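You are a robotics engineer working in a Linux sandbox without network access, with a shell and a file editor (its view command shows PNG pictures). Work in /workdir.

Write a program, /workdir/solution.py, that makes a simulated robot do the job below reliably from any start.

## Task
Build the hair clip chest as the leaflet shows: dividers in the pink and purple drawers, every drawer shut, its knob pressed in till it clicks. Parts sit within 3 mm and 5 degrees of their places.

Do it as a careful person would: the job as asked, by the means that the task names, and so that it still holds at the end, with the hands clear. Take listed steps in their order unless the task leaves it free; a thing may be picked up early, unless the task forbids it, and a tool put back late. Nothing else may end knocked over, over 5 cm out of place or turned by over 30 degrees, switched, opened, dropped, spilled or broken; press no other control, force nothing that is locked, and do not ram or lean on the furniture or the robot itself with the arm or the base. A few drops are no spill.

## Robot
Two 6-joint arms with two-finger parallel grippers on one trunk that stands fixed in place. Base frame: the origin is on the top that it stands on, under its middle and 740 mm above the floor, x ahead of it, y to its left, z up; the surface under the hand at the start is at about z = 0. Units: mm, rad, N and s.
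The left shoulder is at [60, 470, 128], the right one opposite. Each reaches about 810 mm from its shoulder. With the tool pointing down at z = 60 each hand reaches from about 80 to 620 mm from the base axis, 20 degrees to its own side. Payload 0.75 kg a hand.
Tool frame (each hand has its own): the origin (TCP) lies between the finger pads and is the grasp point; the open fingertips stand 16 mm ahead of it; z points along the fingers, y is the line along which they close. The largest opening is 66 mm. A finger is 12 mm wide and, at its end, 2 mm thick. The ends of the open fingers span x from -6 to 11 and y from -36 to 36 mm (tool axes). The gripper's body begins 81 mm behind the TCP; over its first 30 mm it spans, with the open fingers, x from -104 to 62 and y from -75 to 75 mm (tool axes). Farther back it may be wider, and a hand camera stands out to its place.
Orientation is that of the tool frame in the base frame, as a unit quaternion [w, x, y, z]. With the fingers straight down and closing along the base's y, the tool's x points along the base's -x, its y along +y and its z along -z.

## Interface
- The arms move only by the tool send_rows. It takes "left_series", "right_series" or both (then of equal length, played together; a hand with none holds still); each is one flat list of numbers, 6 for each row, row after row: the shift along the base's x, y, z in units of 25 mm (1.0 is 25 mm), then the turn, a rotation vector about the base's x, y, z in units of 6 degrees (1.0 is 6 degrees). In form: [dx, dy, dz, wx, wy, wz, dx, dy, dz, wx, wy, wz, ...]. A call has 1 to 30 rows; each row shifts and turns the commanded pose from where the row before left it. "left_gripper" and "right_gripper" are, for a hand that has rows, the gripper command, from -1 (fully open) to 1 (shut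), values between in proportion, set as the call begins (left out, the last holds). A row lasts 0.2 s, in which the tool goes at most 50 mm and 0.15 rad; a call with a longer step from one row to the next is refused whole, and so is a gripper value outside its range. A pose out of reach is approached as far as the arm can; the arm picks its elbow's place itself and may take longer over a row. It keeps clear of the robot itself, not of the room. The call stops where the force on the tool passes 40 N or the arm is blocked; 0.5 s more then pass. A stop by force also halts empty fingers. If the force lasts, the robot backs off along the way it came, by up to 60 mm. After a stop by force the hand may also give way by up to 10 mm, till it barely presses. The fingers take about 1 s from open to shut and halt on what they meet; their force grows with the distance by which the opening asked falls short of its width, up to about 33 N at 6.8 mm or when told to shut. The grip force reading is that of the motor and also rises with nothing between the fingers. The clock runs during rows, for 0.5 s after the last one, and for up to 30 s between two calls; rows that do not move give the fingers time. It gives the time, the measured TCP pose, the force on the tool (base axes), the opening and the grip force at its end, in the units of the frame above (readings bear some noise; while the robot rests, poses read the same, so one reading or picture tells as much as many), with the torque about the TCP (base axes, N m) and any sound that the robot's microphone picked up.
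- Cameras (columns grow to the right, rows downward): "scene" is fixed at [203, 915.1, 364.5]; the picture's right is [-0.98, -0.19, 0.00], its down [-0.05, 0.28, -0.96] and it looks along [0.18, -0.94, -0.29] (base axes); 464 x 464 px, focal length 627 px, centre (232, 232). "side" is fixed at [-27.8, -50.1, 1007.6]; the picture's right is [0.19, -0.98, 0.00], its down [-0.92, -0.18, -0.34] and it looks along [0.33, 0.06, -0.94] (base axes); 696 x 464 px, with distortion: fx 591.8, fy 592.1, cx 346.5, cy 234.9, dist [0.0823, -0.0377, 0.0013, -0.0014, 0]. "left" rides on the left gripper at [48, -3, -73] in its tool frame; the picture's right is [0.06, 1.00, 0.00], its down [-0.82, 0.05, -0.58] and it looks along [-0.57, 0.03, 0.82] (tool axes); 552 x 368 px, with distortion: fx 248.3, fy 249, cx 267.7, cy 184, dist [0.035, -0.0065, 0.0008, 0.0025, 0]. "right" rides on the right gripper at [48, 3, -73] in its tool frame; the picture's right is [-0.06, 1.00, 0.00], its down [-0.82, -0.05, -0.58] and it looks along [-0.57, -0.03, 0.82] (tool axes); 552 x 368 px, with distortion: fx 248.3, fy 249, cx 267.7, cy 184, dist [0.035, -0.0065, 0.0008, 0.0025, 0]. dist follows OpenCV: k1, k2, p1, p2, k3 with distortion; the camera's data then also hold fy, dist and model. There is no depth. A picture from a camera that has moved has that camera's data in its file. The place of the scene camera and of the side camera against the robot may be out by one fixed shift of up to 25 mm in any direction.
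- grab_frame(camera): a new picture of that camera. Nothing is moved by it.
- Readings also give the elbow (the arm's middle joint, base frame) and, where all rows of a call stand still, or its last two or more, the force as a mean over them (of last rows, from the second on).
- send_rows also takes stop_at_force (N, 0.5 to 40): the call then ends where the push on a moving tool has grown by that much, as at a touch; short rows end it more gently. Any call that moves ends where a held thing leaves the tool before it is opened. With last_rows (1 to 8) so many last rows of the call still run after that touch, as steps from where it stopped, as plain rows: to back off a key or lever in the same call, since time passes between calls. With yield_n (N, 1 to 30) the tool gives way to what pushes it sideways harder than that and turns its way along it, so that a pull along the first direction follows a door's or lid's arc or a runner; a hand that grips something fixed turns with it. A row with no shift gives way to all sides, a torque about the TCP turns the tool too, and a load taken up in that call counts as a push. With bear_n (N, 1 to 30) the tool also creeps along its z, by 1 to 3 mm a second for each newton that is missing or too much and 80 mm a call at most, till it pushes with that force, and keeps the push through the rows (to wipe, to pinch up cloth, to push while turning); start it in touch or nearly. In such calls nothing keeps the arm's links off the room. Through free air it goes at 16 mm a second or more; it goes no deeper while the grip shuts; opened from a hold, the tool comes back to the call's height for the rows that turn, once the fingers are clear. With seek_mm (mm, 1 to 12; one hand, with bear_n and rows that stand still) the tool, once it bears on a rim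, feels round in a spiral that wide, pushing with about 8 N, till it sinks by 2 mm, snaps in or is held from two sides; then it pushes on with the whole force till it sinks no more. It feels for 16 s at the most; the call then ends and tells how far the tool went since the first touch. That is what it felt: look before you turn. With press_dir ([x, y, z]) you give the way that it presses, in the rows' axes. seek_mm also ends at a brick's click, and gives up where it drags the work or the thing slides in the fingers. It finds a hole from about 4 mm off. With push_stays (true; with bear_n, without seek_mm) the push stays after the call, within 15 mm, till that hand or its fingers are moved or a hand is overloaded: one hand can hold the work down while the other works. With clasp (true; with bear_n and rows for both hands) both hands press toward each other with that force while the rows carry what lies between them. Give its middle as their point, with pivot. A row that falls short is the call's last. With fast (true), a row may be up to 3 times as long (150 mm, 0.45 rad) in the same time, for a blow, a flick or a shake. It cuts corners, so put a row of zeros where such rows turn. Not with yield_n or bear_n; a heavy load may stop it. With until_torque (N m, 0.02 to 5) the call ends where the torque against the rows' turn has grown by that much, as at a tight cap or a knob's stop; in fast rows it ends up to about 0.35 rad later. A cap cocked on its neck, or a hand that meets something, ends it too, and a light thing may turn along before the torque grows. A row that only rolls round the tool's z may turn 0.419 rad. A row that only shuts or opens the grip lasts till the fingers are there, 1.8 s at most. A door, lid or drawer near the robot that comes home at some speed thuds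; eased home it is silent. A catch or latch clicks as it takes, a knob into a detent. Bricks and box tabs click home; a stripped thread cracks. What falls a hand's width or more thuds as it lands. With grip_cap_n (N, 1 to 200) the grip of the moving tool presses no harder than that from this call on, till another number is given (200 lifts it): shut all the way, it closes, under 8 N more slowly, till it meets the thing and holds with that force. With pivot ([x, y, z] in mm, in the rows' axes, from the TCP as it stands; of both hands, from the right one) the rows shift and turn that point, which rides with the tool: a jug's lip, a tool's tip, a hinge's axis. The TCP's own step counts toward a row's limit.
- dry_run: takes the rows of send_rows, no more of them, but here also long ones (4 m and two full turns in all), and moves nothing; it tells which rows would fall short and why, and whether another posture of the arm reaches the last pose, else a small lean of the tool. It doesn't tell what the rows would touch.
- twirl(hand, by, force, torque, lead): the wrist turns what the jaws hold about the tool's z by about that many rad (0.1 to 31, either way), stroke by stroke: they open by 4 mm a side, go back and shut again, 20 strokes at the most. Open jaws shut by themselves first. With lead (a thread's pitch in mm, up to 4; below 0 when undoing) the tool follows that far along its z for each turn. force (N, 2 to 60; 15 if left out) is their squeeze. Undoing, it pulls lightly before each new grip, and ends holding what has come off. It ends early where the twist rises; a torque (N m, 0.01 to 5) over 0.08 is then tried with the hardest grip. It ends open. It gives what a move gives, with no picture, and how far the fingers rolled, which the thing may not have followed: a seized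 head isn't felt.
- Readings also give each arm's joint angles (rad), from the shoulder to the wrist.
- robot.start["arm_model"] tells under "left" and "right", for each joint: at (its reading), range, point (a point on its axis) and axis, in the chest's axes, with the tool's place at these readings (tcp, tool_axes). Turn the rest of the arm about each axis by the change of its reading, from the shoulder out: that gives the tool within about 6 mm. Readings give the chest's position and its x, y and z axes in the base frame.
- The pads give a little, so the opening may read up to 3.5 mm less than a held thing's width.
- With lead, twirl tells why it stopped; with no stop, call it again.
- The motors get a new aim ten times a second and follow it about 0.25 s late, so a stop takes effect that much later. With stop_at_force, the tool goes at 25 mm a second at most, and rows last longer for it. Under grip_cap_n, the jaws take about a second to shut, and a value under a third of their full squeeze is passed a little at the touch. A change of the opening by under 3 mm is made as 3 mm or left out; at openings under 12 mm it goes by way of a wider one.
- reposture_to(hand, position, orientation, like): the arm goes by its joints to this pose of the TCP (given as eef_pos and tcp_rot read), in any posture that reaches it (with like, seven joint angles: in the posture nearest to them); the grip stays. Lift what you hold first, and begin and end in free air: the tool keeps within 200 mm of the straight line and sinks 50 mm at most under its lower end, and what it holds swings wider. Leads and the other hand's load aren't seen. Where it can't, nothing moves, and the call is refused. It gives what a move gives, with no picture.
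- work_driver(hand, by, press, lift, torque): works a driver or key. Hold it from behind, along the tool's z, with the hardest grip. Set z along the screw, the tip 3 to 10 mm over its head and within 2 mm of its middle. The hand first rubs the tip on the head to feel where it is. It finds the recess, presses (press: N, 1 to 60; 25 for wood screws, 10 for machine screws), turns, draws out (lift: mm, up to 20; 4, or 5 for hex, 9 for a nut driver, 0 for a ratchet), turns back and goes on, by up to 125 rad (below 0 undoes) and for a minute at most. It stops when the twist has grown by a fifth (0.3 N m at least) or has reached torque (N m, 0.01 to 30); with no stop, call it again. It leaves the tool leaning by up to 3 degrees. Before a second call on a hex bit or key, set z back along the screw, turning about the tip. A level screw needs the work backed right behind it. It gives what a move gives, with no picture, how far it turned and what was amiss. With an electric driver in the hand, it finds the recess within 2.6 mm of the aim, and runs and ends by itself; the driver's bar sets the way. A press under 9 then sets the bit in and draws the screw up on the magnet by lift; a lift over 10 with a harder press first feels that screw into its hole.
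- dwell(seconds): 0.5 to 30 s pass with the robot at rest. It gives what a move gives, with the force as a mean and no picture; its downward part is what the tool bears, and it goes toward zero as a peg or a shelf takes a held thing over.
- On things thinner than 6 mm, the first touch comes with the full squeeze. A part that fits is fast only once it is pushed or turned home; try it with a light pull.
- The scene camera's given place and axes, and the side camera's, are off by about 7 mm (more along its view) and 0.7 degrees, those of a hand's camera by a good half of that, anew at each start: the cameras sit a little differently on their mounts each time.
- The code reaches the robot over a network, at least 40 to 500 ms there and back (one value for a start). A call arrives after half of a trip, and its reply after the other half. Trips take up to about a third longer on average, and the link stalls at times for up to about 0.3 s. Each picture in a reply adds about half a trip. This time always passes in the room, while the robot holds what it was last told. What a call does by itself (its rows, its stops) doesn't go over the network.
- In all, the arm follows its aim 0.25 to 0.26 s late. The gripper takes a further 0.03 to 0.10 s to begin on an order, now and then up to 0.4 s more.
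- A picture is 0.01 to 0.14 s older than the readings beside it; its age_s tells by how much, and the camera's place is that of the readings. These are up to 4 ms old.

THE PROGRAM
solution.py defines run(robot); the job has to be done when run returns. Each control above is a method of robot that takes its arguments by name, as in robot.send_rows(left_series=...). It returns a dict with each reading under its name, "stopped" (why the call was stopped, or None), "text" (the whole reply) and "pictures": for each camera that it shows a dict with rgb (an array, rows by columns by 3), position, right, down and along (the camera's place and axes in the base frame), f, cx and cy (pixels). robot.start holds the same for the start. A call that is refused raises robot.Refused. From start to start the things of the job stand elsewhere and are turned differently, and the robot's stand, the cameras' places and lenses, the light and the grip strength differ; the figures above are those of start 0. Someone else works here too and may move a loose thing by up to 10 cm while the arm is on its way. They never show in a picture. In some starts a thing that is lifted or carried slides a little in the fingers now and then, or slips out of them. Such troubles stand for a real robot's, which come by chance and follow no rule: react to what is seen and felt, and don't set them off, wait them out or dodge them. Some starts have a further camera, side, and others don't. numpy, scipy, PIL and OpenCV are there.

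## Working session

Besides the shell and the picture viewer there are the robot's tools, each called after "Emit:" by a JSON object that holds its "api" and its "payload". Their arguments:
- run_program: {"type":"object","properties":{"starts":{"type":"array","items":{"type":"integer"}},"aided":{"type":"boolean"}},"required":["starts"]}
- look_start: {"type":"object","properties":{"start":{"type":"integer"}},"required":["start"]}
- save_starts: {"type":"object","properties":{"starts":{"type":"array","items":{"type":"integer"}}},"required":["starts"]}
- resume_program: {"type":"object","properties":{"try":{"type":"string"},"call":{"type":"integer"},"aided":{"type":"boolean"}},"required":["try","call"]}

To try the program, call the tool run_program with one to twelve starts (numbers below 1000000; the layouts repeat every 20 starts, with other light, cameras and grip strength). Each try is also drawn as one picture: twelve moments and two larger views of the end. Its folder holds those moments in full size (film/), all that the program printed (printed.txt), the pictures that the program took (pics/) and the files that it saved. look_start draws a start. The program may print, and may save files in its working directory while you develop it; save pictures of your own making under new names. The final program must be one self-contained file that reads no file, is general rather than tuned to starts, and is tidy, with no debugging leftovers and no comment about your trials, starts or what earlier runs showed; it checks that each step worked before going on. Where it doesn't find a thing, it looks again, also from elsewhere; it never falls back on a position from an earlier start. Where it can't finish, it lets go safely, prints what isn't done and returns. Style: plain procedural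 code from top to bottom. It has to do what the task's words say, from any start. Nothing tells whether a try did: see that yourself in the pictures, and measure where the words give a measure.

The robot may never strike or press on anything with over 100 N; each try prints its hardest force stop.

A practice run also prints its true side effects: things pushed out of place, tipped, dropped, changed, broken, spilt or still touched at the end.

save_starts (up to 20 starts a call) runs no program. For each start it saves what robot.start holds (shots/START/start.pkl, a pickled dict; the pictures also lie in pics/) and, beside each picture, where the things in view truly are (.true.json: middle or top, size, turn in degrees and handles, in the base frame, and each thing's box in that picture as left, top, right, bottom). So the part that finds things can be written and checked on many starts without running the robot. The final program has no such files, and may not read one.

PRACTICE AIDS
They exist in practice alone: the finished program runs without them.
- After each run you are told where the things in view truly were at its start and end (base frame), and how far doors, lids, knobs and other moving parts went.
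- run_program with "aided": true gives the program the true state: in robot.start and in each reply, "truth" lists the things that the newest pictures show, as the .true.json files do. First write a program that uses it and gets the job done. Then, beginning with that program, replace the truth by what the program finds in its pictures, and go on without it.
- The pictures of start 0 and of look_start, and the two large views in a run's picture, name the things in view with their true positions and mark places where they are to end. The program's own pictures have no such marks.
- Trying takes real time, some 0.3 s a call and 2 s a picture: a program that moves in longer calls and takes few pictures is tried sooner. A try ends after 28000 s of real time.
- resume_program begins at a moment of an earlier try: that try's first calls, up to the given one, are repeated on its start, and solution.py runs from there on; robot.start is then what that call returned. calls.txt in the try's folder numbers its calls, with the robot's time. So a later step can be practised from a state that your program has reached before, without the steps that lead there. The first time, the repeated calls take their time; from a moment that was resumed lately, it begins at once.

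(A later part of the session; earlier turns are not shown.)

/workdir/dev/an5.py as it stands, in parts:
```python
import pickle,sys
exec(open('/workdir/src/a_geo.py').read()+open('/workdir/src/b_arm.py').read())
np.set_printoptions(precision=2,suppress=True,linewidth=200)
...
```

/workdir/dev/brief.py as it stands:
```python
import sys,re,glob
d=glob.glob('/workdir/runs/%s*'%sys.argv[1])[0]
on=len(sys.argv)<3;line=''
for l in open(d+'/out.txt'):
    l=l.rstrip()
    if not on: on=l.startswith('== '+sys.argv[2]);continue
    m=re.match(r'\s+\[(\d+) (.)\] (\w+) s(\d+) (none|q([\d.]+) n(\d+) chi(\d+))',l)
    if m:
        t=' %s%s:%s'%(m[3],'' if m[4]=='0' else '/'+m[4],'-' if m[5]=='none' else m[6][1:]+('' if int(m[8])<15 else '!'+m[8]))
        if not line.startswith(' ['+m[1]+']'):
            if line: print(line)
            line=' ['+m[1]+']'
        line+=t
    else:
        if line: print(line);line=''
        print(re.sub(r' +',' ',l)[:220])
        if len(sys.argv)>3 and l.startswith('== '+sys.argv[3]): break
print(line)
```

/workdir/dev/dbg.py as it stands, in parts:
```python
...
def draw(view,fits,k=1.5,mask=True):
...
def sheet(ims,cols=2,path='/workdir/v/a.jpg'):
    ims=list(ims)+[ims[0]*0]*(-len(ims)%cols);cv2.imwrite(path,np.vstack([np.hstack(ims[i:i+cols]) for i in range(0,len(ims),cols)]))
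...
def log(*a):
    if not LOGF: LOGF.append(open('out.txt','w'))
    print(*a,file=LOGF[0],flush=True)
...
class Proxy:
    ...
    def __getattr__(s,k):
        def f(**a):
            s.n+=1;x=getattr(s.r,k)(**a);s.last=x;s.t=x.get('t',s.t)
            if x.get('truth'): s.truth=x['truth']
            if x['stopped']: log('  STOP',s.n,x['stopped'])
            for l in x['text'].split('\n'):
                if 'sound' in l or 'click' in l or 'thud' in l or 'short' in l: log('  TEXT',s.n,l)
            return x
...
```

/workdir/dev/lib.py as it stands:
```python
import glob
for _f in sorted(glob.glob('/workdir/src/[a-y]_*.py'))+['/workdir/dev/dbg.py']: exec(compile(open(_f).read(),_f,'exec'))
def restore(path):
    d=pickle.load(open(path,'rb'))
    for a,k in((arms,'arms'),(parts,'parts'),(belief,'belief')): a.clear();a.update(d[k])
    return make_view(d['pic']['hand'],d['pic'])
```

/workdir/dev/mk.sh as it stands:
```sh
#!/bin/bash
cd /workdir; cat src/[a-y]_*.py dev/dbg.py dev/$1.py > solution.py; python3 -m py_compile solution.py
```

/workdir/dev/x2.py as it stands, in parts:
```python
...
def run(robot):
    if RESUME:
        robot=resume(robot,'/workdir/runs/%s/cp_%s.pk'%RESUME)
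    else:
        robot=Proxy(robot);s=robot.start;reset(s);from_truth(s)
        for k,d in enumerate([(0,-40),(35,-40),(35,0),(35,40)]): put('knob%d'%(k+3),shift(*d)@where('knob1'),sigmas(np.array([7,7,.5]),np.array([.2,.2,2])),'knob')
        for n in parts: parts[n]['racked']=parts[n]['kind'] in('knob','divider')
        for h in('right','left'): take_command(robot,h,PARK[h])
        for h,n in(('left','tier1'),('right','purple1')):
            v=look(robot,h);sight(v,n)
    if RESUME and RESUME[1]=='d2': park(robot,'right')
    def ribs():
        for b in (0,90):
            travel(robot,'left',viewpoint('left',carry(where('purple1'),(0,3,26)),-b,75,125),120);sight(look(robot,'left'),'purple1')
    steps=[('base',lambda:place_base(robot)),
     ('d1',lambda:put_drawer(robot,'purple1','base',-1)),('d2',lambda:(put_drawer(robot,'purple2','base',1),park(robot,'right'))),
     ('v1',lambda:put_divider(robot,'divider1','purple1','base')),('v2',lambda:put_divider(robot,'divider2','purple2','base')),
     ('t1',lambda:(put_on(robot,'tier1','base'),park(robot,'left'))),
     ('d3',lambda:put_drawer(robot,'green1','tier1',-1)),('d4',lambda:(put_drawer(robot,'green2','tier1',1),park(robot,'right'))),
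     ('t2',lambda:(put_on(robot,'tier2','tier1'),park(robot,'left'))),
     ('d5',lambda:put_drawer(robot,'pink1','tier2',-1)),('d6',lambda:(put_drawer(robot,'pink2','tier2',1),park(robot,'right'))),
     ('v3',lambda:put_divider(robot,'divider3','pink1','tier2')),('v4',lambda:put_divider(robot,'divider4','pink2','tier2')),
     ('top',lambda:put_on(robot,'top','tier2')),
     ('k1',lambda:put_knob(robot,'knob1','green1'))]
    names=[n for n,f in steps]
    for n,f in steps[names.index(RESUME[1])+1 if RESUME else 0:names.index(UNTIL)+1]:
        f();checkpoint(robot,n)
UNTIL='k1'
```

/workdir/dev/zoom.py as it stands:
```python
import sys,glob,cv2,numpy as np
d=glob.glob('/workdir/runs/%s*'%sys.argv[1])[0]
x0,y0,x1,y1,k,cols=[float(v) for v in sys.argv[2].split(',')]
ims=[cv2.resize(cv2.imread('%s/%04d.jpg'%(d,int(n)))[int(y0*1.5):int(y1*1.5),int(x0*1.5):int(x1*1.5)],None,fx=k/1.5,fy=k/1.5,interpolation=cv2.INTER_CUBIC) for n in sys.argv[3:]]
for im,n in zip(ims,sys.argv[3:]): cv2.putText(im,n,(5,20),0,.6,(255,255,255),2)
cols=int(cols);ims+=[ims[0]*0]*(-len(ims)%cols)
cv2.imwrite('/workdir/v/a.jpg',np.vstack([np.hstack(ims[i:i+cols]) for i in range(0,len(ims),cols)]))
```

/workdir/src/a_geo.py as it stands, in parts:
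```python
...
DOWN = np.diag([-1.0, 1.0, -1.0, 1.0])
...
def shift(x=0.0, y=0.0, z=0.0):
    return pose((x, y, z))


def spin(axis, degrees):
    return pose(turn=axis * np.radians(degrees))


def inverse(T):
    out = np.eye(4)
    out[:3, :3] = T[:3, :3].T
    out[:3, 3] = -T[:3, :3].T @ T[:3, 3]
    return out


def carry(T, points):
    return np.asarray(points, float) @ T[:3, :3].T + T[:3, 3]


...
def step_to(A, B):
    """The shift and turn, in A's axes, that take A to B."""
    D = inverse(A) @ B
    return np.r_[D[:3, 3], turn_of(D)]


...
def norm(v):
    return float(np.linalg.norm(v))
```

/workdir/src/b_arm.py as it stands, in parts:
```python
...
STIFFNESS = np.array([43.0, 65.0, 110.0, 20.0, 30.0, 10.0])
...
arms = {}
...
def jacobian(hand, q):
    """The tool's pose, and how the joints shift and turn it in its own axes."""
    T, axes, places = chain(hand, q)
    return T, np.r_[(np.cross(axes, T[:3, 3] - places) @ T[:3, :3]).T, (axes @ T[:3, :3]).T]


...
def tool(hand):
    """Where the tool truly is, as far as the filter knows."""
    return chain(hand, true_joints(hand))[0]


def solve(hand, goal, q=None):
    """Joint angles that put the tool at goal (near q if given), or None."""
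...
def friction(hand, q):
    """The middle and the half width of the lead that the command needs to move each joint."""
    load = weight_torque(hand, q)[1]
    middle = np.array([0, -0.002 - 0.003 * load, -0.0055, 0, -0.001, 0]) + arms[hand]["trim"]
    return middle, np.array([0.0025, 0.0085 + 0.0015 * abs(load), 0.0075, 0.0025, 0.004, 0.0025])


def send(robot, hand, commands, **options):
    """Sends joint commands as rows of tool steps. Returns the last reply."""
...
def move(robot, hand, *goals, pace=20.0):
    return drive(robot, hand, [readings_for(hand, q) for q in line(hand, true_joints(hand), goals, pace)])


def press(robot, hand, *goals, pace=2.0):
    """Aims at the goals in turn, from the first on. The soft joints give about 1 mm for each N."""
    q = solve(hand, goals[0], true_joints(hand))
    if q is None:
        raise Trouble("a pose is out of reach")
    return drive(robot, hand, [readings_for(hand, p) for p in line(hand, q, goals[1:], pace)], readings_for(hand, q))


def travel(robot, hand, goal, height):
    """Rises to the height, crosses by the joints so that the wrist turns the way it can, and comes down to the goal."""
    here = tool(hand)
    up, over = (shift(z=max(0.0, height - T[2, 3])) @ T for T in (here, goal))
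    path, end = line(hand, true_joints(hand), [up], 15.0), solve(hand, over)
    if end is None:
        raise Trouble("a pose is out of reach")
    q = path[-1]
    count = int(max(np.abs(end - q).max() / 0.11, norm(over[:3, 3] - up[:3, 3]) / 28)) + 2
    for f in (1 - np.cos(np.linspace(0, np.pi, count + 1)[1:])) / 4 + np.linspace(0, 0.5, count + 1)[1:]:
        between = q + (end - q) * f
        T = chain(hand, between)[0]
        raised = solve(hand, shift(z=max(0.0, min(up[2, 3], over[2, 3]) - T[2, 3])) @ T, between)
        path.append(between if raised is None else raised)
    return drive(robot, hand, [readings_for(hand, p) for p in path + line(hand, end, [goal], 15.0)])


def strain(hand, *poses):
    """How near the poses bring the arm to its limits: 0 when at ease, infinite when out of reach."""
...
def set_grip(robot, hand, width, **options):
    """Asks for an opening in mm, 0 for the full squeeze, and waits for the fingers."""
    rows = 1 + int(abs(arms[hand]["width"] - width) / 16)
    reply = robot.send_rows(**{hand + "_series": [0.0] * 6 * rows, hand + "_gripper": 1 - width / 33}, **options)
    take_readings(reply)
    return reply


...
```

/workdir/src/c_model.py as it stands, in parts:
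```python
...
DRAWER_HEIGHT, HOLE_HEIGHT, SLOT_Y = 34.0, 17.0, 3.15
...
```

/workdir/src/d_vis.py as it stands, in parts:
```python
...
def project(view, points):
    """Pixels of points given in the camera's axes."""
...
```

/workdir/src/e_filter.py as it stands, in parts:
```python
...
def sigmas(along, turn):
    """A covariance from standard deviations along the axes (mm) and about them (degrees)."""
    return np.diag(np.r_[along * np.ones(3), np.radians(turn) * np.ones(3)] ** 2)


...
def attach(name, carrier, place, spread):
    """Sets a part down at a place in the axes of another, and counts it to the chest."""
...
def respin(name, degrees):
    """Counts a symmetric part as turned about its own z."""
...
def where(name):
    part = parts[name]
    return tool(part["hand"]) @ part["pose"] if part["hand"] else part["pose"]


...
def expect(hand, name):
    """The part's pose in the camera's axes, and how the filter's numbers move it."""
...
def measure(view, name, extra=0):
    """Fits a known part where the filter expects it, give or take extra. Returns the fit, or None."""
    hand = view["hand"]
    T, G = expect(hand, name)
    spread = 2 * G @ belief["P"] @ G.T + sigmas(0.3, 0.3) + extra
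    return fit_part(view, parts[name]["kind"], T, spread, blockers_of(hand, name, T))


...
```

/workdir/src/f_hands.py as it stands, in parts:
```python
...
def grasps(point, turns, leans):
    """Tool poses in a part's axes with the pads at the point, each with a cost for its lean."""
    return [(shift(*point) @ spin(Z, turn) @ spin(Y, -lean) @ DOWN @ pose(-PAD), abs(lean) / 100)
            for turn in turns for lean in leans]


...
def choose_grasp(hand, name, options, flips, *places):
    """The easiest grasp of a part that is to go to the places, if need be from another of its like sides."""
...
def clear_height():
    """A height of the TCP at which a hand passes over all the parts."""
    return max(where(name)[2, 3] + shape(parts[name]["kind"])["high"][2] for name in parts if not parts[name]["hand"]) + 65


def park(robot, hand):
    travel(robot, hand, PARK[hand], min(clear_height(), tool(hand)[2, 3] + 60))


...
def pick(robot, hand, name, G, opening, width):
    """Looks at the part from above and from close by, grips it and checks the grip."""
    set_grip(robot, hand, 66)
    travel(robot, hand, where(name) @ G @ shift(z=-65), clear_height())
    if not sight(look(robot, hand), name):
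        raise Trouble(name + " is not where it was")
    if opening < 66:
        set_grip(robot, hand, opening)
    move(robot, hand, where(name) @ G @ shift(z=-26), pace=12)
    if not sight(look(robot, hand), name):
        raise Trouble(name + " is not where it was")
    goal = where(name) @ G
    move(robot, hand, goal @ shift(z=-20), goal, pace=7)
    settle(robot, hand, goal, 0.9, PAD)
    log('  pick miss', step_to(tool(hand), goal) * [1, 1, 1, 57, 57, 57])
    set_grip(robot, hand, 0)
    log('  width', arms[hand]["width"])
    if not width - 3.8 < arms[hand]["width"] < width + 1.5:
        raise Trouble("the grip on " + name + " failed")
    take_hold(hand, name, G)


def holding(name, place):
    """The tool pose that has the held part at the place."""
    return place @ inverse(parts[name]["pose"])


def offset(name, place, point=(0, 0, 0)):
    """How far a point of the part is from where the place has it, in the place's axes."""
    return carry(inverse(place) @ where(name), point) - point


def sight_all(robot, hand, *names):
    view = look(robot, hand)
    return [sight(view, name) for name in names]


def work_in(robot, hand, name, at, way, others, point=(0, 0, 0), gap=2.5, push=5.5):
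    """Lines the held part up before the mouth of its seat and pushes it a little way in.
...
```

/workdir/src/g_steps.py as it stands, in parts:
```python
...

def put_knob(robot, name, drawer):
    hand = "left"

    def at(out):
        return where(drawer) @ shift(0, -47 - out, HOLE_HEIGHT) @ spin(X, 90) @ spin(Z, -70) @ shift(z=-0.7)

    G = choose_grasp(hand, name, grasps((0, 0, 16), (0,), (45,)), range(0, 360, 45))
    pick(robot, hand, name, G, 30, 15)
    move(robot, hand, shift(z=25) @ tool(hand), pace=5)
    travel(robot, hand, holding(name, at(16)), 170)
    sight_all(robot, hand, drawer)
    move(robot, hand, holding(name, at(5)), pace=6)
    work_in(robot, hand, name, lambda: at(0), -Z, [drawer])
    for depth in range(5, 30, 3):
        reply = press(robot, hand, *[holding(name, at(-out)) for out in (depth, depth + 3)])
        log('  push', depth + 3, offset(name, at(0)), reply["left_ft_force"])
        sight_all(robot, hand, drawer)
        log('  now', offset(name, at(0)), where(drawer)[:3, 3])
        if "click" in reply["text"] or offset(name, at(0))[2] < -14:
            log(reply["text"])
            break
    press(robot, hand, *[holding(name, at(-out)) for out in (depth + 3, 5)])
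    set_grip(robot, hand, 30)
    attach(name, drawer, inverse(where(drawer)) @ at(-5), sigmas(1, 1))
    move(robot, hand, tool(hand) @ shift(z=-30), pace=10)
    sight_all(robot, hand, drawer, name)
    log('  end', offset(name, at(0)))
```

```bash
cd /workdir && python3 dev/brief.py 020 | head -70; tail -30 runs/020_start0/calls.txt | cut -c1-200; ls runs/020_start0; cat runs/020_start0/printed.txt
```

```text
 [409] knob1:.90
 [412] knob1:.66
 pick miss [ 0.62 -0.49 -0.2 -0.03 0.1 -0.05]
 width 13.6
 [418] green1:.73
 [420] green1:.80
 before [-0.06 0.7 2.39] [ 0.03 -0.14 -0.05]
 pressed [ 0.14 0.87 -5.5 ]
 push 8 [ 0.11 0.73 -5.56] [-2.9, 0.2, -0.1]
 [428] green1:.78!15
 now [ 0.25 0.73 -4.59] [290.8 41.54 60.74]
 push 11 [ 0.73 1.08 -4.79] [-6.2, 2.5, -0.5]
 [430] green1:.82
 now [ 0.92 0.82 -4.56] [290.86 41.52 60.77]
 push 14 [ 2.38 0.77 -5.92] [-6.9, 0.0, 0.7]
 [432] green1:.53 green1/3:.63!17 green1/9:.61!17
 now [ 2.36 0.82 -5.94] [290.86 41.52 60.77]
 push 17 [ 2.72 1.28 -7.29] [-9.1, 2.7, -0.3]
 [434] green1:.71!28
 moved green1 0
 now [ 3.32 -0.16 -6.19] [291.64 40.93 61.07]
 push 20 [ 2.92 0.52 -11.07] [-8.9, 3.9, 0.7]
 [436] green1:- green1/3:- green1/9:-
 now [ 2.87 0.6 -11.1 ] [291.64 40.93 61.07]
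 push 23 [ 3.26 0.97 -12.86] [-7.8, 5.0, -0.2]
 [438] green1:- green1/3:- green1/9:-
 now [ 3.21 1.03 -12.89] [291.64 40.93 61.07]
 push 26 [ 3.49 1.64 -15.14] [-7.5, 2.9, -1.2]
 [440] green1:- green1/3:- green1/9:-
 now [ 3.44 1.7 -15.17] [291.64 40.93 61.07]
t: 797.1
left_eef_pos: [230.1, 31.1, 83.1]
left_tcp_rot: [0.153, 0.915, 0.051, 0.37]
left_ft_force: [-7.5, 2.9, -1.2]
left_wrist_torque: [-0.05, -0.05, -0.08]
left_width: 13.6
left_grasp_force: 33.4
left_joint angles: [1.491, 0.314, 0.0, 1.885, -1.061, 0.876, -0.85]
left_elbow: [72.0, 321.0, 395.0]
right_eef_pos: [273.6, -270.0, 232.0]
right_tcp_rot: [0.014, 0.006, 1.0, -0.005]
right_ft_force: [-0.5, -0.5, 0.2]
right_wrist_torque: [0.0, 0.01, -0.02]
right_width: 65.6
right_grasp_force: 0.0
right_joint angles: [0.77, -0.229, 0.0, 1.806, -0.026, 1.552, 0.782]
right_elbow: [53.0, -477.0, 434.1]
left joints allow a turn about the tool's z of: [2.094, -3.84]
chest position: [0.0, 0.0, 128.0]
chest axes: [[1.0, 0.0, 0.0], [0.0, 1.0, 0.0], [0.0, 0.0, 1.0]]
 [444] green1:.79 knob1:.67
 end [ 0.44 0.92 -5.44]
== k1 at call 444 t=804 cpu=2

415 765.1 s send_rows
416 771.8 s send_rows
417 773.9 s send_rows
418 774.0 s grab_frame
419 775.8 s send_rows
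420 775.9 s grab_frame
421 777.3 s send_rows
422 778.5 s send_rows
423 779.8 s send_rows
424 781.0 s send_rows
425 782.2 s send_rows
426 784.3 s send_rows
427 785.9 s send_rows
428 786.0 s grab_frame
429 787.8 s send_rows
430 787.9 s grab_frame
431 789.6 s send_rows
432 789.7 s grab_frame
433 791.5 s send_rows
434 791.7 s grab_frame
435 793.4 s send_rows
436 793.5 s grab_frame
437 795.2 s send_rows
438 795.4 s grab_frame
439 797.1 s send_rows
440 797.2 s grab_frame
441 800.7 s send_rows
442 802.1 s send_rows
443 804.1 s send_rows
444 804.2 s grab_frame
0409.jpg
0409.pkl
0412.jpg
0412.pkl
0418.jpg
0418.pkl
0420.jpg
0420.pkl
0428.jpg
0428.pkl
0430.jpg
0430.pkl
0432.jpg
0432.pkl
0434.jpg
0434.pkl
0436.jpg
0436.pkl
0438.jpg
0438.pkl
0440.jpg
0440.pkl
0444.jpg
0444.pkl
calls.txt
cp_k1.pk
film
film.png
out.txt
pics
printed.txt
solution.py
```

```bash
cd /workdir && python3 dev/zoom.py 020 170,70,370,220,2.2,3 418 420 428 430 432 434 436 440 444; cat runs/020_start0/out.txt | grep -i text
```

```text
(no output)
```

View /workdir/v/a.jpg

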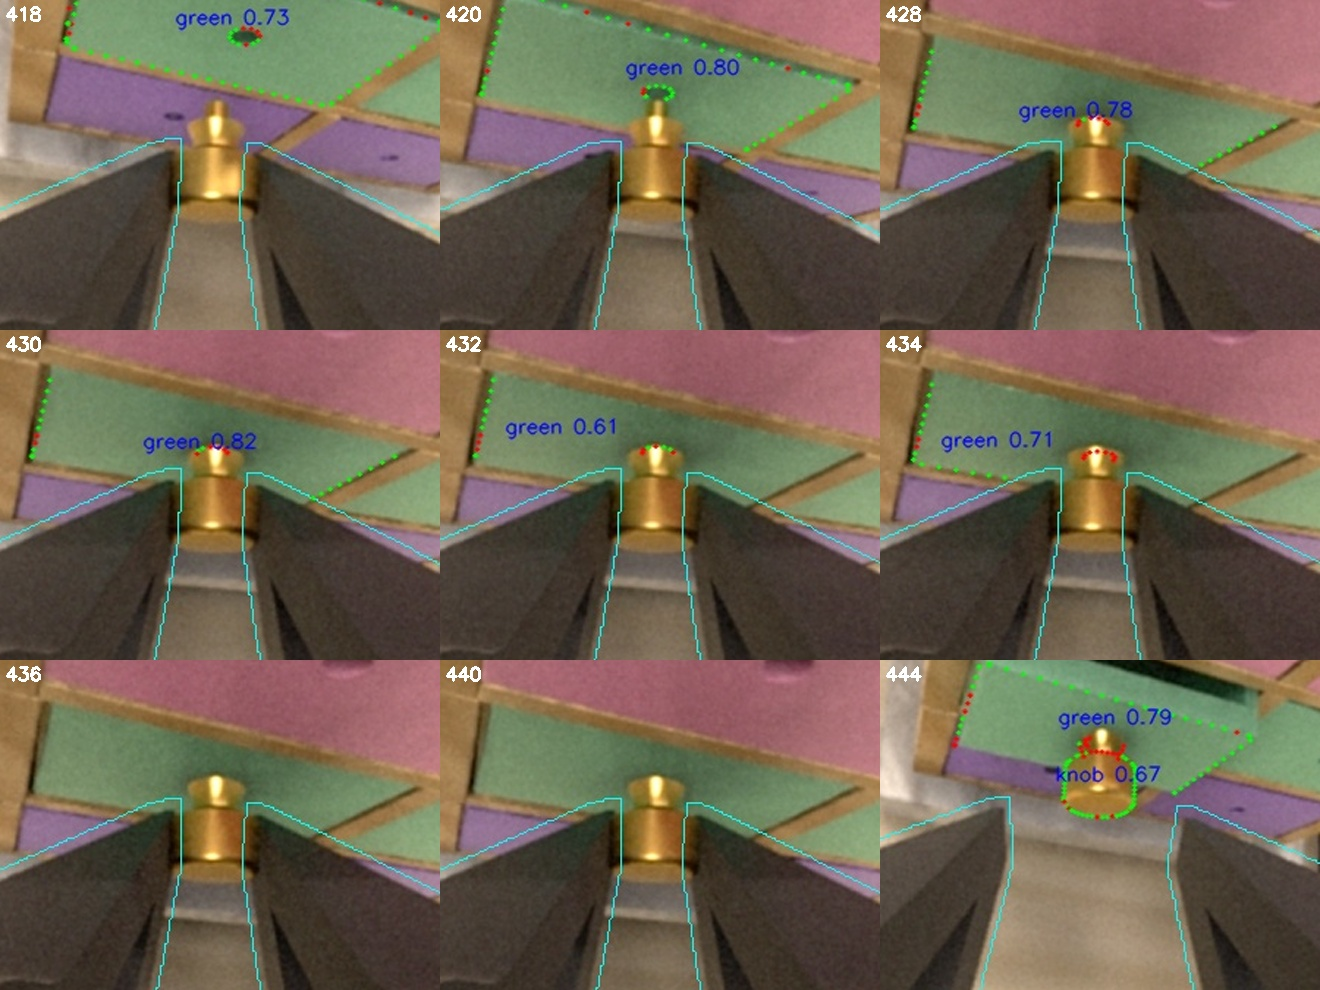

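```bash
cd /workdir && grep -h TEXT runs/*/out.txt | grep -v "out of reach" | head; grep -il -E "click|thud|sound|hear" -r runs/*/printed.txt runs/*/out.txt runs/*/calls.txt | head; cat > dev/p2.py <<'EOF'
def run(robot):
    log(robot.start['text']);log(list(robot.start))
EOF
dev/mk.sh p2
```

```text
(no output)
```

Emit:
{"api": "resume_program", "payload": {"try": "020_start0", "call": 426}}

```text
start 0: the program ran to its end; ended at 784 s after 0 calls; force stops 0; side effects: dc knob1 is still touched; picture: runs/021_start0/film.png
truly, at the start (base frame, mm): clip chest base middle [416.0, 26.0, 32.0], turned 11.0 degrees; chest tier middle [307.0, 385.0, 27.0], turned -90.0 degrees; chest tier middle [439.0, 385.0, 27.0], turned -90.0 degrees; chest top middle [454.0, 228.0, 22.0], turned -90.0 degrees; purple chest drawer middle [428.0, -230.0, 21.0], turned -90.0 degrees; white drawer divider middle [366.0, 283.0, 19.0], turned 0.0 degrees; purple chest drawer middle [308.0, -144.0, 21.0], turned -90.0 degrees; white drawer divider middle [366.0, 248.0, 19.0], turned 0.0 degrees; green chest drawer middle [308.0, -316.0, 21.0], turned -90.0 degrees; green chest drawer middle [428.0, -144.0, 21.0], turned -90.0 degrees; pink chest drawer middle [308.0, -230.0, 21.0], turned -90.0 degrees; white drawer divider middle [366.0, 213.0, 19.0], turned 0.0 degrees; pink chest drawer middle [428.0, -316.0, 21.0], turned -90.0 degrees; white drawer divider middle [366.0, 178.0, 19.0], turned 0.0 degrees; drawer knob middle [275.0, 270.0, 16.0], turned 90.0 degrees; drawer knob middle [275.0, 230.0, 16.0], turned 90.0 degrees
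truly, at the end (base frame, mm): clip chest base middle [296.0, 10.0, 32.0], turned -87.0 degrees; chest tier middle [297.0, 10.0, 80.0], turned -88.0 degrees; chest tier middle [297.0, 10.0, 119.0], turned -88.0 degrees; chest top middle [297.0, 10.0, 153.0], turned -88.0 degrees; purple chest drawer middle [295.0, -21.0, 39.0], turned -87.0 degrees; purple chest drawer middle [292.0, 41.0, 39.0], turned -87.0 degrees; green chest drawer middle [293.0, 41.0, 79.0], turned -87.0 degrees; green chest drawer middle [296.0, -23.0, 78.0], turned -87.0 degrees; pink chest drawer middle [293.0, 41.0, 117.0], turned -88.0 degrees; pink chest drawer middle [295.0, -21.0, 117.0], turned -88.0 degrees; drawer knob middle [275.0, 270.0, 16.0], turned 90.0 degrees; drawer knob middle [240.0, 38.0, 80.0], turned 92.0 degrees; drawer knob middle [275.0, 190.0, 16.0], turned 90.0 degrees; drawer knob middle [313.0, 270.0, 16.0], turned 90.0 degrees; drawer knob middle [313.0, 230.0, 16.0], turned 90.0 degrees; drawer knob middle [313.0, 190.0, 16.0], turned 90.0 degrees
```

```bash
cd /workdir && cat runs/021_start0/out.txt; cat shots/0/pics/*left*.true.json | head -c 1500; ls start0 shots/0 pics | head -40
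```

```text
t: 784.3
left_eef_pos: [217.7, 33.1, 84.5]
left_tcp_rot: [0.156, 0.912, 0.058, 0.375]
left_ft_force: [-1.0, -0.4, -1.6]
left_wrist_torque: [-0.04, 0.17, -0.05]
left_width: 13.6
left_grasp_force: 33.2
left_joint angles: [1.525, 0.307, 0.0, 1.897, -1.068, 0.908, -0.805]
left_elbow: [67.1, 323.0, 396.0]
right_eef_pos: [273.6, -270.0, 232.0]
right_tcp_rot: [0.014, 0.006, 1.0, -0.005]
right_ft_force: [1.1, -0.2, 0.2]
right_wrist_torque: [0.0, 0.03, 0.0]
right_width: 65.6
right_grasp_force: 0.0
right_joint angles: [0.77, -0.229, 0.0, 1.806, -0.026, 1.552, 0.782]
right_elbow: [53.0, -477.0, 434.1]
left joints allow a turn about the tool's z of: [2.269, -3.84]
chest position: [0.0, 0.0, 128.0]
chest axes: [[1.0, 0.0, 0.0], [0.0, 1.0, 0.0], [0.0, 0.0, 1.0]]
['stopped', 'text', 't', 'left_eef_pos', 'left_tcp_rot', 'left_ft_force', 'left_wrist_torque', 'left_width', 'left_grasp_force', 'left_joint angles', 'left_elbow', 'right_eef_pos', 'right_tcp_rot', 'right_ft_force', 'right_wrist_torque', 'right_width', 'right_grasp_force', 'right_joint angles', 'right_elbow', "left joints allow a turn about the tool's z of", 'chest position', 'chest axes', 'pictures', 'arm_model']
{"time_s": 0.0, "things": [{"name": "clip chest base", "centre": [416.0, 26.0, 32.0], "size": [156.0, 118.0, 63.0], "yaw": 11.0, "tilt": 0, "foot_top_z": [0.0, 63.0], "box": [201, 108, 306, 240]}, {"name": "chest tier", "centre": [307.0, 385.0, 27.0], "size": [136.0, 100.0, 45.0], "yaw": -90.0, "tilt": 0, "foot_top_z": [4.0, 49.0], "box": [490, 57, 554, 161]}, {"name": "chest tier", "centre": [439.0, 385.0, 27.0], "size": [136.0, 100.0, 45.0], "yaw": -90.0, "tilt": 0, "foot_top_z": [4.0, 49.0], "box": [467, 167, 553, 211]}, {"name": "chest top", "centre": [454.0, 228.0, 22.0], "size": [136.0, 100.0, 36.0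], "yaw": -90.0, "tilt": 0, "foot_top_z": [4.0, 40.0], "box": [340, 174, 459, 232]}, {"name": "purple chest drawer", "centre": [428.0, -230.0, 21.0], "size": [56.0, 34.0, 94.0], "yaw": -90.0, "tilt": 90, "foot_top_z": [4.0, 38.0], "box": [-10, 128, 78, 175]}, {"name": "white drawer divider", "centre": [366.0, 283.0, 19.0], "size": [49.0, 3.0, 28.0], "yaw": 0.0, "tilt": 0, "foot_top_z": [5.0, 33.0], "box": [454, 133, 491, 177]}, {"name": "purple chest drawer", "centre": [308.0, -144.0, 21.0], "size": [56.0, 34.0, 94.0], "yaw": -90.0, "tilt": 90, "foot_top_z": [4.0, 38.0], "box": [29, 9, 140, 128]}, {"name": "white drawer divider", "centre": [366.0, 248.0, 19.0], "size": [49.0, 3.0, 28.0], "yaw": 0.0, "tilt": 0, "foot_top_z": [5.0, 33.0], "box": [428, 131, 461, 172]}, {"name": "green chest drawer", "centre": [308.0, -316.0, 21.0], "size": [56.0, 34.0, 94.0], "yaw": -90.0, "tilt"pics:

shots/0:
pics
start.pkl

start0:
pics
```

```bash
cd /workdir && tail -8 runs/020_start0/out.txt; ls runs/020_start0/film runs/020_start0/pics | head -40; python3 - <<'EOF'
exec(open('/workdir/dev/lib.py').read())
v=restore('/workdir/runs/020_start0/0444.pkl')
T=expect('left','knob1')[0]
f=measure(v,'knob1',sigmas(1,10));print(f['quality'],step_to(T,f['pose'])*[1,1,1,57,57,57])
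c=project(v,carry(T,(0,0,11)));x0,y0=np.maximum((c-45).astype(int),0)
sheet([draw(v,[],6,False)[y0*6:y0*6+540,x0*6:x0*6+540],draw(v,[f],6)[y0*6:y0*6+540,x0*6:x0*6+540]])
EOF
```

```text
right_elbow: [53.0, -477.0, 434.1]
left joints allow a turn about the tool's z of: [2.094, -3.84]
chest position: [0.0, 0.0, 128.0]
chest axes: [[1.0, 0.0, 0.0], [0.0, 1.0, 0.0], [0.0, 0.0, 1.0]]
    [444 l] green1 s0 q0.79 n29 chi14 [ 0.17 -1.63 -0.77  0.14 -0.18 -0.88]
    [444 l] knob1 s0 q0.67 n12 chi2 [ 0.76  1.02 -0.62  0.24  0.44  0.08]
  end [ 0.44  0.92 -5.44]
== k1 at call 444 t=804 cpu=2
runs/020_start0/film:
00_741s.png
01_741s.png
02_741s.png
03_781s.png
04_781s.png
05_781s.png
06_781s.png
07_781s.png
08_781s.png
09_804s.png
10_804s.png
11_804s.png

runs/020_start0/pics:
462_left.json
462_left.png
466_left.json
466_left.png
469_left.json
469_left.png
475_left.json
475_left.png
477_left.json
477_left.png
486_left.json
486_left.png
488_left.json
488_left.png
490_left.json
490_left.png
492_left.json
492_left.png
494_left.json
494_left.png
496_left.json
496_left.png
498_left.json
498_left.png
502_left.json
0.6985710536092905 [1.57 0.48 0.88 1.4  0.54 1.91]
```

View /workdir/runs/020_start0/film.png

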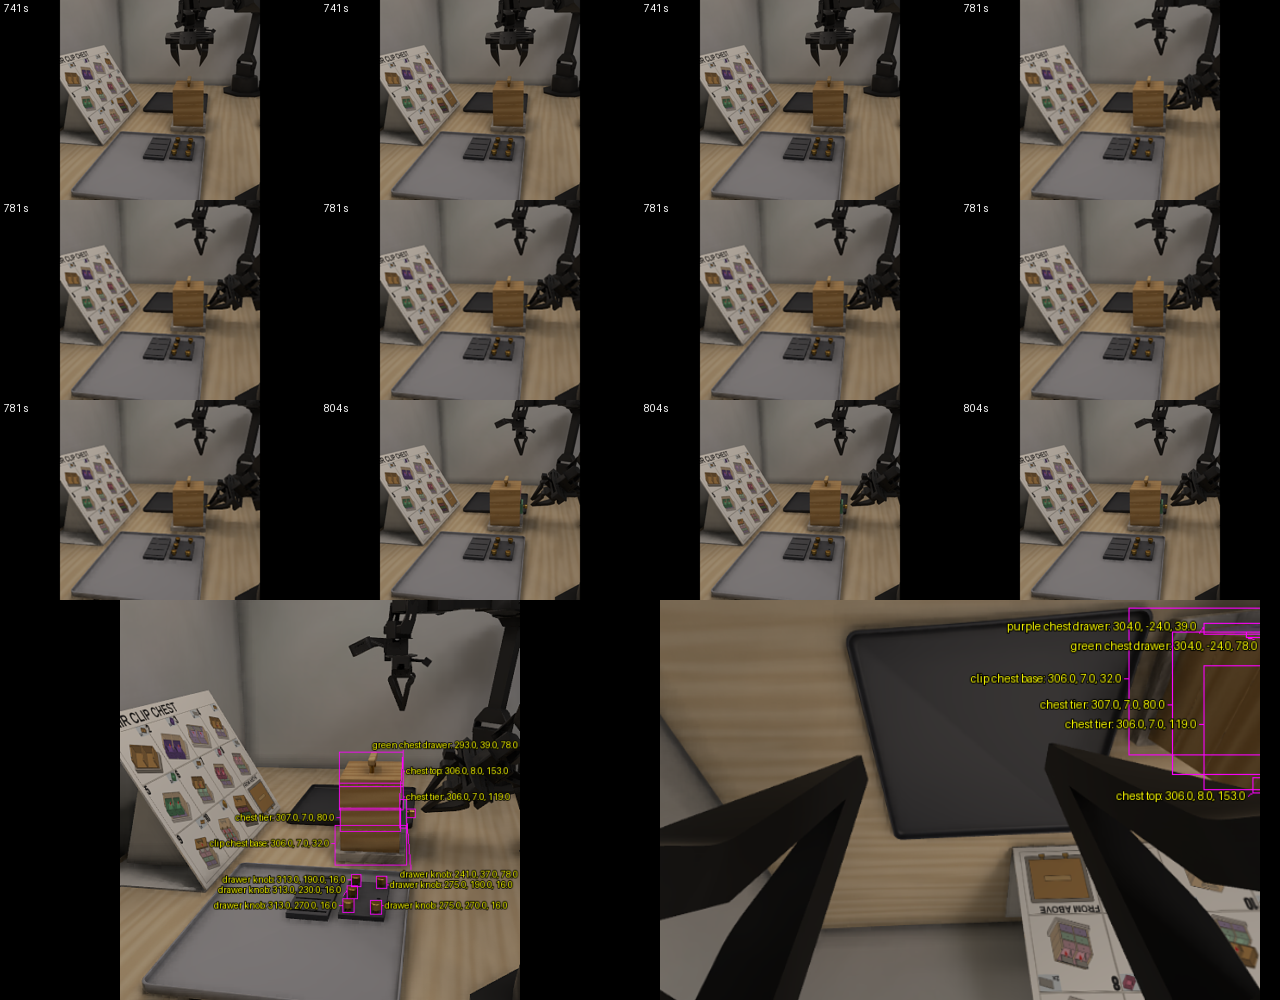

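```bash
cd /workdir && python3 - <<'EOF'
p='dev/dbg.py';s=open(p).read()
s=s.replace("if 'sound' in l or 'click' in l or 'thud' in l or 'short' in l: log('  TEXT',s.n,l)","if l and k!='grab_frame' and not l.startswith(('t:','left_','right_','chest ','left joints allow','right joints allow')): log('  TEXT',s.n,l)")
open(p,'w').write(s)
EOF
dev/mk.sh x2
```

```text
(no output)
```

Emit:
{"api": "resume_program", "payload": {"try": "018_start0", "call": 405}}

```text
start 0: the program ran to its end; ended at 821 s after 50 calls; force stops 0; side effects: none; picture: runs/022_start0/film.png
truly, at the start (base frame, mm): clip chest base middle [416.0, 26.0, 32.0], turned 11.0 degrees; chest tier middle [307.0, 385.0, 27.0], turned -90.0 degrees; chest tier middle [439.0, 385.0, 27.0], turned -90.0 degrees; chest top middle [454.0, 228.0, 22.0], turned -90.0 degrees; purple chest drawer middle [428.0, -230.0, 21.0], turned -90.0 degrees; white drawer divider middle [366.0, 283.0, 19.0], turned 0.0 degrees; purple chest drawer middle [308.0, -144.0, 21.0], turned -90.0 degrees; white drawer divider middle [366.0, 248.0, 19.0], turned 0.0 degrees; green chest drawer middle [308.0, -316.0, 21.0], turned -90.0 degrees; green chest drawer middle [428.0, -144.0, 21.0], turned -90.0 degrees; pink chest drawer middle [308.0, -230.0, 21.0], turned -90.0 degrees; white drawer divider middle [366.0, 213.0, 19.0], turned 0.0 degrees; pink chest drawer middle [428.0, -316.0, 21.0], turned -90.0 degrees; white drawer divider middle [366.0, 178.0, 19.0], turned 0.0 degrees; drawer knob middle [275.0, 270.0, 16.0], turned 90.0 degrees; drawer knob middle [275.0, 230.0, 16.0], turned 90.0 degrees
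truly, at the end (base frame, mm): clip chest base middle [308.0, 6.0, 32.0], turned -91.0 degrees; chest tier middle [308.0, 6.0, 80.0], turned -91.0 degrees; chest tier middle [308.0, 6.0, 119.0], turned -91.0 degrees; chest top middle [308.0, 6.0, 153.0], turned -91.0 degrees; purple chest drawer middle [305.0, -25.0, 39.0], turned -91.0 degrees; purple chest drawer middle [306.0, 37.0, 39.0], turned -91.0 degrees; green chest drawer middle [298.0, 38.0, 78.0], turned -90.0 degrees; green chest drawer middle [305.0, -26.0, 78.0], turned -91.0 degrees; pink chest drawer middle [305.0, 38.0, 117.0], turned -91.0 degrees; pink chest drawer middle [304.0, -25.0, 117.0], turned -91.0 degrees; drawer knob middle [275.0, 270.0, 16.0], turned 90.0 degrees; drawer knob middle [244.0, 38.0, 78.0], turned 89.0 degrees; drawer knob middle [275.0, 190.0, 16.0], turned 90.0 degrees; drawer knob middle [313.0, 270.0, 16.0], turned 90.0 degrees; drawer knob middle [313.0, 230.0, 16.0], turned 90.0 degrees; drawer knob middle [313.0, 190.0, 16.0], turned 90.0 degrees
```

```bash
cd /workdir && python3 dev/brief.py 022 | grep -v -E "^(left|right|chest|t:)" | head -70
```

```text
 [409] knob1:.81
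 [412] knob1:.65
 pick miss [-0.57 -0.49 0.12 0.16 -0.07 -0.11]
 width 13.6
 [420] green1:.74
 [422] green1:.82
 before [ 2.52 -1.16 2.6 ] [-0.09 0.22 -0.15]
 pressed [ 4.03 -0.33 -1.69]
 [430] green1:.90!15
 before [ 0. -0.24 2.88] [ 0.44 0.06 -0.55]
 pressed [ 0.7 0.3 -1.7]
 [436] green1:.91
 before [ 0.78 -0.19 2.66] [ 0.15 -0.28 -0.13]
 pressed [ 0.3 0.4 -4.27]
 push 8 [ 0.17 0.79 -4.37] [-2.6, 0.3, -1.2]
 [443] green1:.78
 now [ 0.23 0.63 -4.28] [290.86 41.39 60.63]
 push 11 [ 0.54 0.7 -4.4 ] [-6.5, 3.1, 0.3]
 [445] green1:.78
 now [ 0.58 0.56 -4.32] [290.88 41.37 60.64]
 push 14 [ 1.53 1.57 -5.19] [-7.6, 3.5, 0.5]
 [447] green1:.68!21
 now [ 2.18 0.35 -5.14] [290.93 41.29 60.67]
 push 17 [ 2.51 0.66 -8.6 ] [-8.0, 3.1, 1.0]
 [449] green1:.74!141 green1/3:.52!217 green1/9:.53!214
 moved green1 1
 now [ 2.3 0.13 -4.83] [294.67 40.92 60.72]
 push 20 [ 2.39 0.78 -14.13] [-6.6, 2.3, -1.6]
 [451] green1:- green1/3:- green1/9:-
 now [ 2.33 0.87 -14.15] [294.67 40.92 60.72]
 [455] green1:.77 knob1:.67
 end [ 1.2 -1.02 -3.76]
== k1 at call 455 t=821 cpu=3
```

```bash
cd /workdir && python3 - <<'EOF'
p='src/b_arm.py';s=open(p).read()
s=s.replace('''def travel(robot''','''def bear(robot, hand, q, start, end):
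    """With the tool resting on something at the readings q, changes its push (N, base axes) from start to end."""
    T, J = jacobian(hand, q)
    middle, half = friction(hand, q)
    before, after = (J[:3].T @ T[:3, :3].T @ force / 1000 / STIFFNESS for force in (start, end))
    lead = middle + np.clip(after - before, -half, half) * (norm(end) > norm(start))
    count = int(norm(end - start) / 3) + 1
    return send(robot, hand, [q + lead + before + (after - before) * min(1, k / count) for k in range(1, count + 2)])


def travel(robot''')
open(p,'w').write(s)
p='src/g_steps.py';s=open(p).read()
s=s[:s.index('def put_knob')]+'''def hold_down(robot):
    """Sets the right hand's fingertips on the front of the top and leans on it, so that the chest stands firm."""
    hand = "right"

    def at(z):
        return where("top") @ shift(0, -28, 10 + z) @ spin(Z, 90) @ spin(Y, 18) @ DOWN @ shift(2.3, 0, -15.5)

    if where("top")[:3, 1] @ where("base")[:3, 1] < 0:
        respin("top", 180)
    set_grip(robot, hand, 66)
    travel(robot, hand, at(50), clear_height())
    sight_all(robot, hand, "top")
    set_grip(robot, hand, 40)
    move(robot, hand, at(6), pace=8)
    press(robot, hand, at(6), at(-3))
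    reply = bear(robot, hand, arms[hand]["q"], -3 * Z, -25 * Z - 4 * where("base")[:3, 1])
    log('  held', step_to(at(0), tool(hand)), reply["right_ft_force"])


def put_knob(robot, name, drawer):
    hand = "left"

    def at(out):
        return where(drawer) @ shift(0, -47 - out, HOLE_HEIGHT) @ spin(X, 90) @ spin(Z, -70) @ shift(z=-0.7)

    G = choose_grasp(hand, name, grasps((0, 0, 16), (0,), (45,)), range(0, 360, 45))
    pick(robot, hand, name, G, 30, 15)
    move(robot, hand, shift(z=25) @ tool(hand), pace=5)
    travel(robot, hand, holding(name, at(16) @ shift(y=-130)), 100)
    move(robot, hand, holding(name, at(16)))
    sight_all(robot, hand, drawer)
    move(robot, hand, holding(name, at(5)), pace=6)
    work_in(robot, hand, name, lambda: at(0), -Z, [drawer], push=7)
    q, way = arms[hand]["q"], -at(0)[:3, 2]
    for force in range(4, 32, 3):
        reply = bear(robot, hand, q, (force - 3) * way, force * way)
        log('  push', force, offset(name, at(0)), reply["left_ft_force"], reply["right_ft_force"])
        if "click" in reply["text"]:
            break
    bear(robot, hand, q, force * way, 2 * way)
    log('  eased', offset(name, at(0)))
    set_grip(robot, hand, 30)
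    attach(name, drawer, inverse(where(drawer)) @ at(-5), sigmas(1, 1))
    move(robot, hand, tool(hand) @ shift(z=-25), pace=10)
    sight_all(robot, hand, drawer, name)
    log('  end', offset(name, at(0)))
    move(robot, hand, shift(y=130) @ tool(hand))
'''
s=s.replace("travel(robot, hand, holding(name, at(16) @ shift(y=-130)), 100)","travel(robot, hand, shift(y=130) @ holding(name, at(16)), 100)")
open(p,'w').write(s)
p='dev/x2.py';s=open(p).read()
s=s.replace("('k1',lambda:put_knob(robot,'knob1','green1'))]","('hold',lambda:(park(robot,'left'),hold_down(robot))),('k1',lambda:put_knob(robot,'knob1','green1')),('k2',lambda:put_knob(robot,'knob2','pink2'))]").replace("UNTIL='k1'","UNTIL='k2'")
open(p,'w').write(s)
EOF
python3 - <<'EOF'
exec(open('/workdir/dev/lib.py').read())
v=restore('/workdir/runs/018_start0/0409.pkl')
T=where('top')
if T[:3,1]@where('base')[:3,1]<0: T=T@spin(Z,180)
T=T @ shift(0, -28, 10) @ spin(Z, 90) @ spin(Y, 18) @ DOWN @ shift(2.3, 0, -15.5)
print(T,carry(T,(0,0,-200)),carry(T,(62,0,-81)),strain('right',T,shift(z=50)@T),solve('right',T))
print([(n,where(n)[:3,3]) for n in parts if 'knob' in n]); print(tool('left'),arms['left']['q'])
EOF
dev/mk.sh x2
```

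```text
[[ -0.95  -0.04  -0.31 269.49]
 [ -0.04   1.    -0.01   9.27]
 [  0.31  -0.    -0.95 161.1 ]
 [  0.     0.     0.     1.  ]] [332.07  11.99 351.04] [236.01   7.83 257.45] inf [1.06 0.82 0.55 0.29 1.94 1.09]
[('knob1', array([275., 230.,   6.])), ('knob2', array([275., 270.,   6.])), ('knob3', array([275., 190.,   6.])), ('knob4', array([310., 190.,   6.])), ('knob5', array([310., 230.,   6.])), ('knob6', array([310., 270.,   6.]))]
[[  0.5    0.71  -0.5  278.18]
 [  0.5   -0.71  -0.5  232.59]
 [ -0.7    0.    -0.71  97.98]
 [  0.     0.     0.     1.  ]] [ 0.42  0.15  2.05  0.72  1.33 -2.3 ]
```

```bash
cd /workdir && python3 - <<'EOF'
p='src/g_steps.py';s=open(p).read()
s=s.replace("@ spin(Z, 90) @ spin(Y, 18) @ DOWN @ shift(2.3, 0, -15.5)\n\n    if where","@ spin(Z, 90) @ spin(X, 25) @ spin(Y, 15) @ DOWN @ shift(2.3, 0, -15.5)\n\n    if where")
s=s.replace('''    set_grip(robot, hand, 40)
    move(robot, hand, at(6), pace=8)''','''    set_grip(robot, hand, 0)
    move(robot, hand, at(6), pace=8)''').replace("travel(robot, hand, at(50), clear_height())","travel(robot, hand, at(45), clear_height() - 20)")
open(p,'w').write(s)
EOF
python3 - <<'EOF'
exec(open('/workdir/dev/lib.py').read())
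v=restore('/workdir/runs/018_start0/0409.pkl')
T=where('top')
if T[:3,1]@where('base')[:3,1]<0: T=T@spin(Z,180)
T=T @ shift(0, -28, 10) @ spin(Z, 90) @spin(X,25)@ spin(Y, 15) @ DOWN @ shift(2.3, 0, -15.5)
print(T,carry(T,(0,0,-200)),carry(T,(62,0,-81)),strain('right',T,shift(z=55)@T),solve('right',T),clear_height())
EOF
dev/mk.sh x2
```

```text
[[ -0.96  -0.04  -0.28 268.95]
 [ -0.15   0.91   0.4    2.66]
 [  0.24   0.42  -0.87 159.76]
 [  0.     0.     0.     1.  ]] [324.96 -76.63 334.63] [232.16 -38.8  245.39] 0.0 [0.98 0.42 1.29 0.5  1.27 0.77] 236.53992408164834
```

Emit:
{"api": "resume_program", "payload": {"try": "018_start0", "call": 405}}

```text
start 0: the program ran to its end; ended at 891 s after 82 calls; force stops 1, the hardest at 51 N; side effects: dc knob0 on the floor; picture: runs/023_start0/film.png
truly, at the start (base frame, mm): clip chest base middle [416.0, 26.0, 32.0], turned 11.0 degrees; chest tier middle [307.0, 385.0, 27.0], turned -90.0 degrees; chest tier middle [439.0, 385.0, 27.0], turned -90.0 degrees; chest top middle [454.0, 228.0, 22.0], turned -90.0 degrees; purple chest drawer middle [428.0, -230.0, 21.0], turned -90.0 degrees; white drawer divider middle [366.0, 283.0, 19.0], turned 0.0 degrees; purple chest drawer middle [308.0, -144.0, 21.0], turned -90.0 degrees; white drawer divider middle [366.0, 248.0, 19.0], turned 0.0 degrees; green chest drawer middle [308.0, -316.0, 21.0], turned -90.0 degrees; green chest drawer middle [428.0, -144.0, 21.0], turned -90.0 degrees; pink chest drawer middle [308.0, -230.0, 21.0], turned -90.0 degrees; white drawer divider middle [366.0, 213.0, 19.0], turned 0.0 degrees; pink chest drawer middle [428.0, -316.0, 21.0], turned -90.0 degrees; white drawer divider middle [366.0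, 178.0, 19.0], turned 0.0 degrees; drawer knob middle [275.0, 270.0, 16.0], turned 90.0 degrees; drawer knob middle [275.0, 230.0, 16.0], turned 90.0 degrees
truly, at the end (base frame, mm): clip chest base middle [391.0, 53.0, 32.0], turned -135.0 degrees; chest tier middle [391.0, 54.0, 80.0], turned -135.0 degrees; chest tier middle [391.0, 54.0, 119.0], turned -135.0 degrees; chest top middle [391.0, 54.0, 153.0], turned -135.0 degrees; purple chest drawer middle [366.0, 34.0, 39.0], turned -135.0 degrees; purple chest drawer middle [411.0, 78.0, 39.0], turned -135.0 degrees; green chest drawer middle [411.0, 77.0, 78.0], turned -135.0 degrees; green chest drawer middle [366.0, 34.0, 78.0], turned -135.0 degrees; pink chest drawer middle [412.0, 78.0, 117.0], turned -136.0 degrees; pink chest drawer middle [366.0, 34.0, 117.0], turned -135.0 degrees; drawer knob middle [-457.0, 215.0, -730.0], turned -66.0 degrees; drawer knob middle [290.0, 75.0, 10.0], turned 76.0 degrees; drawer knob middle [278.0, 199.0, 16.0], turned 91.0 degrees; drawer knob middle [315.0, 280.0, 16.0], turned 91.0 degrees; drawer knob middle [316.0, 240.0, 16.0], turned 91.0 degrees; drawer knob middle [316.0, 200.0, 16.0], turned 91.0 degrees
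```

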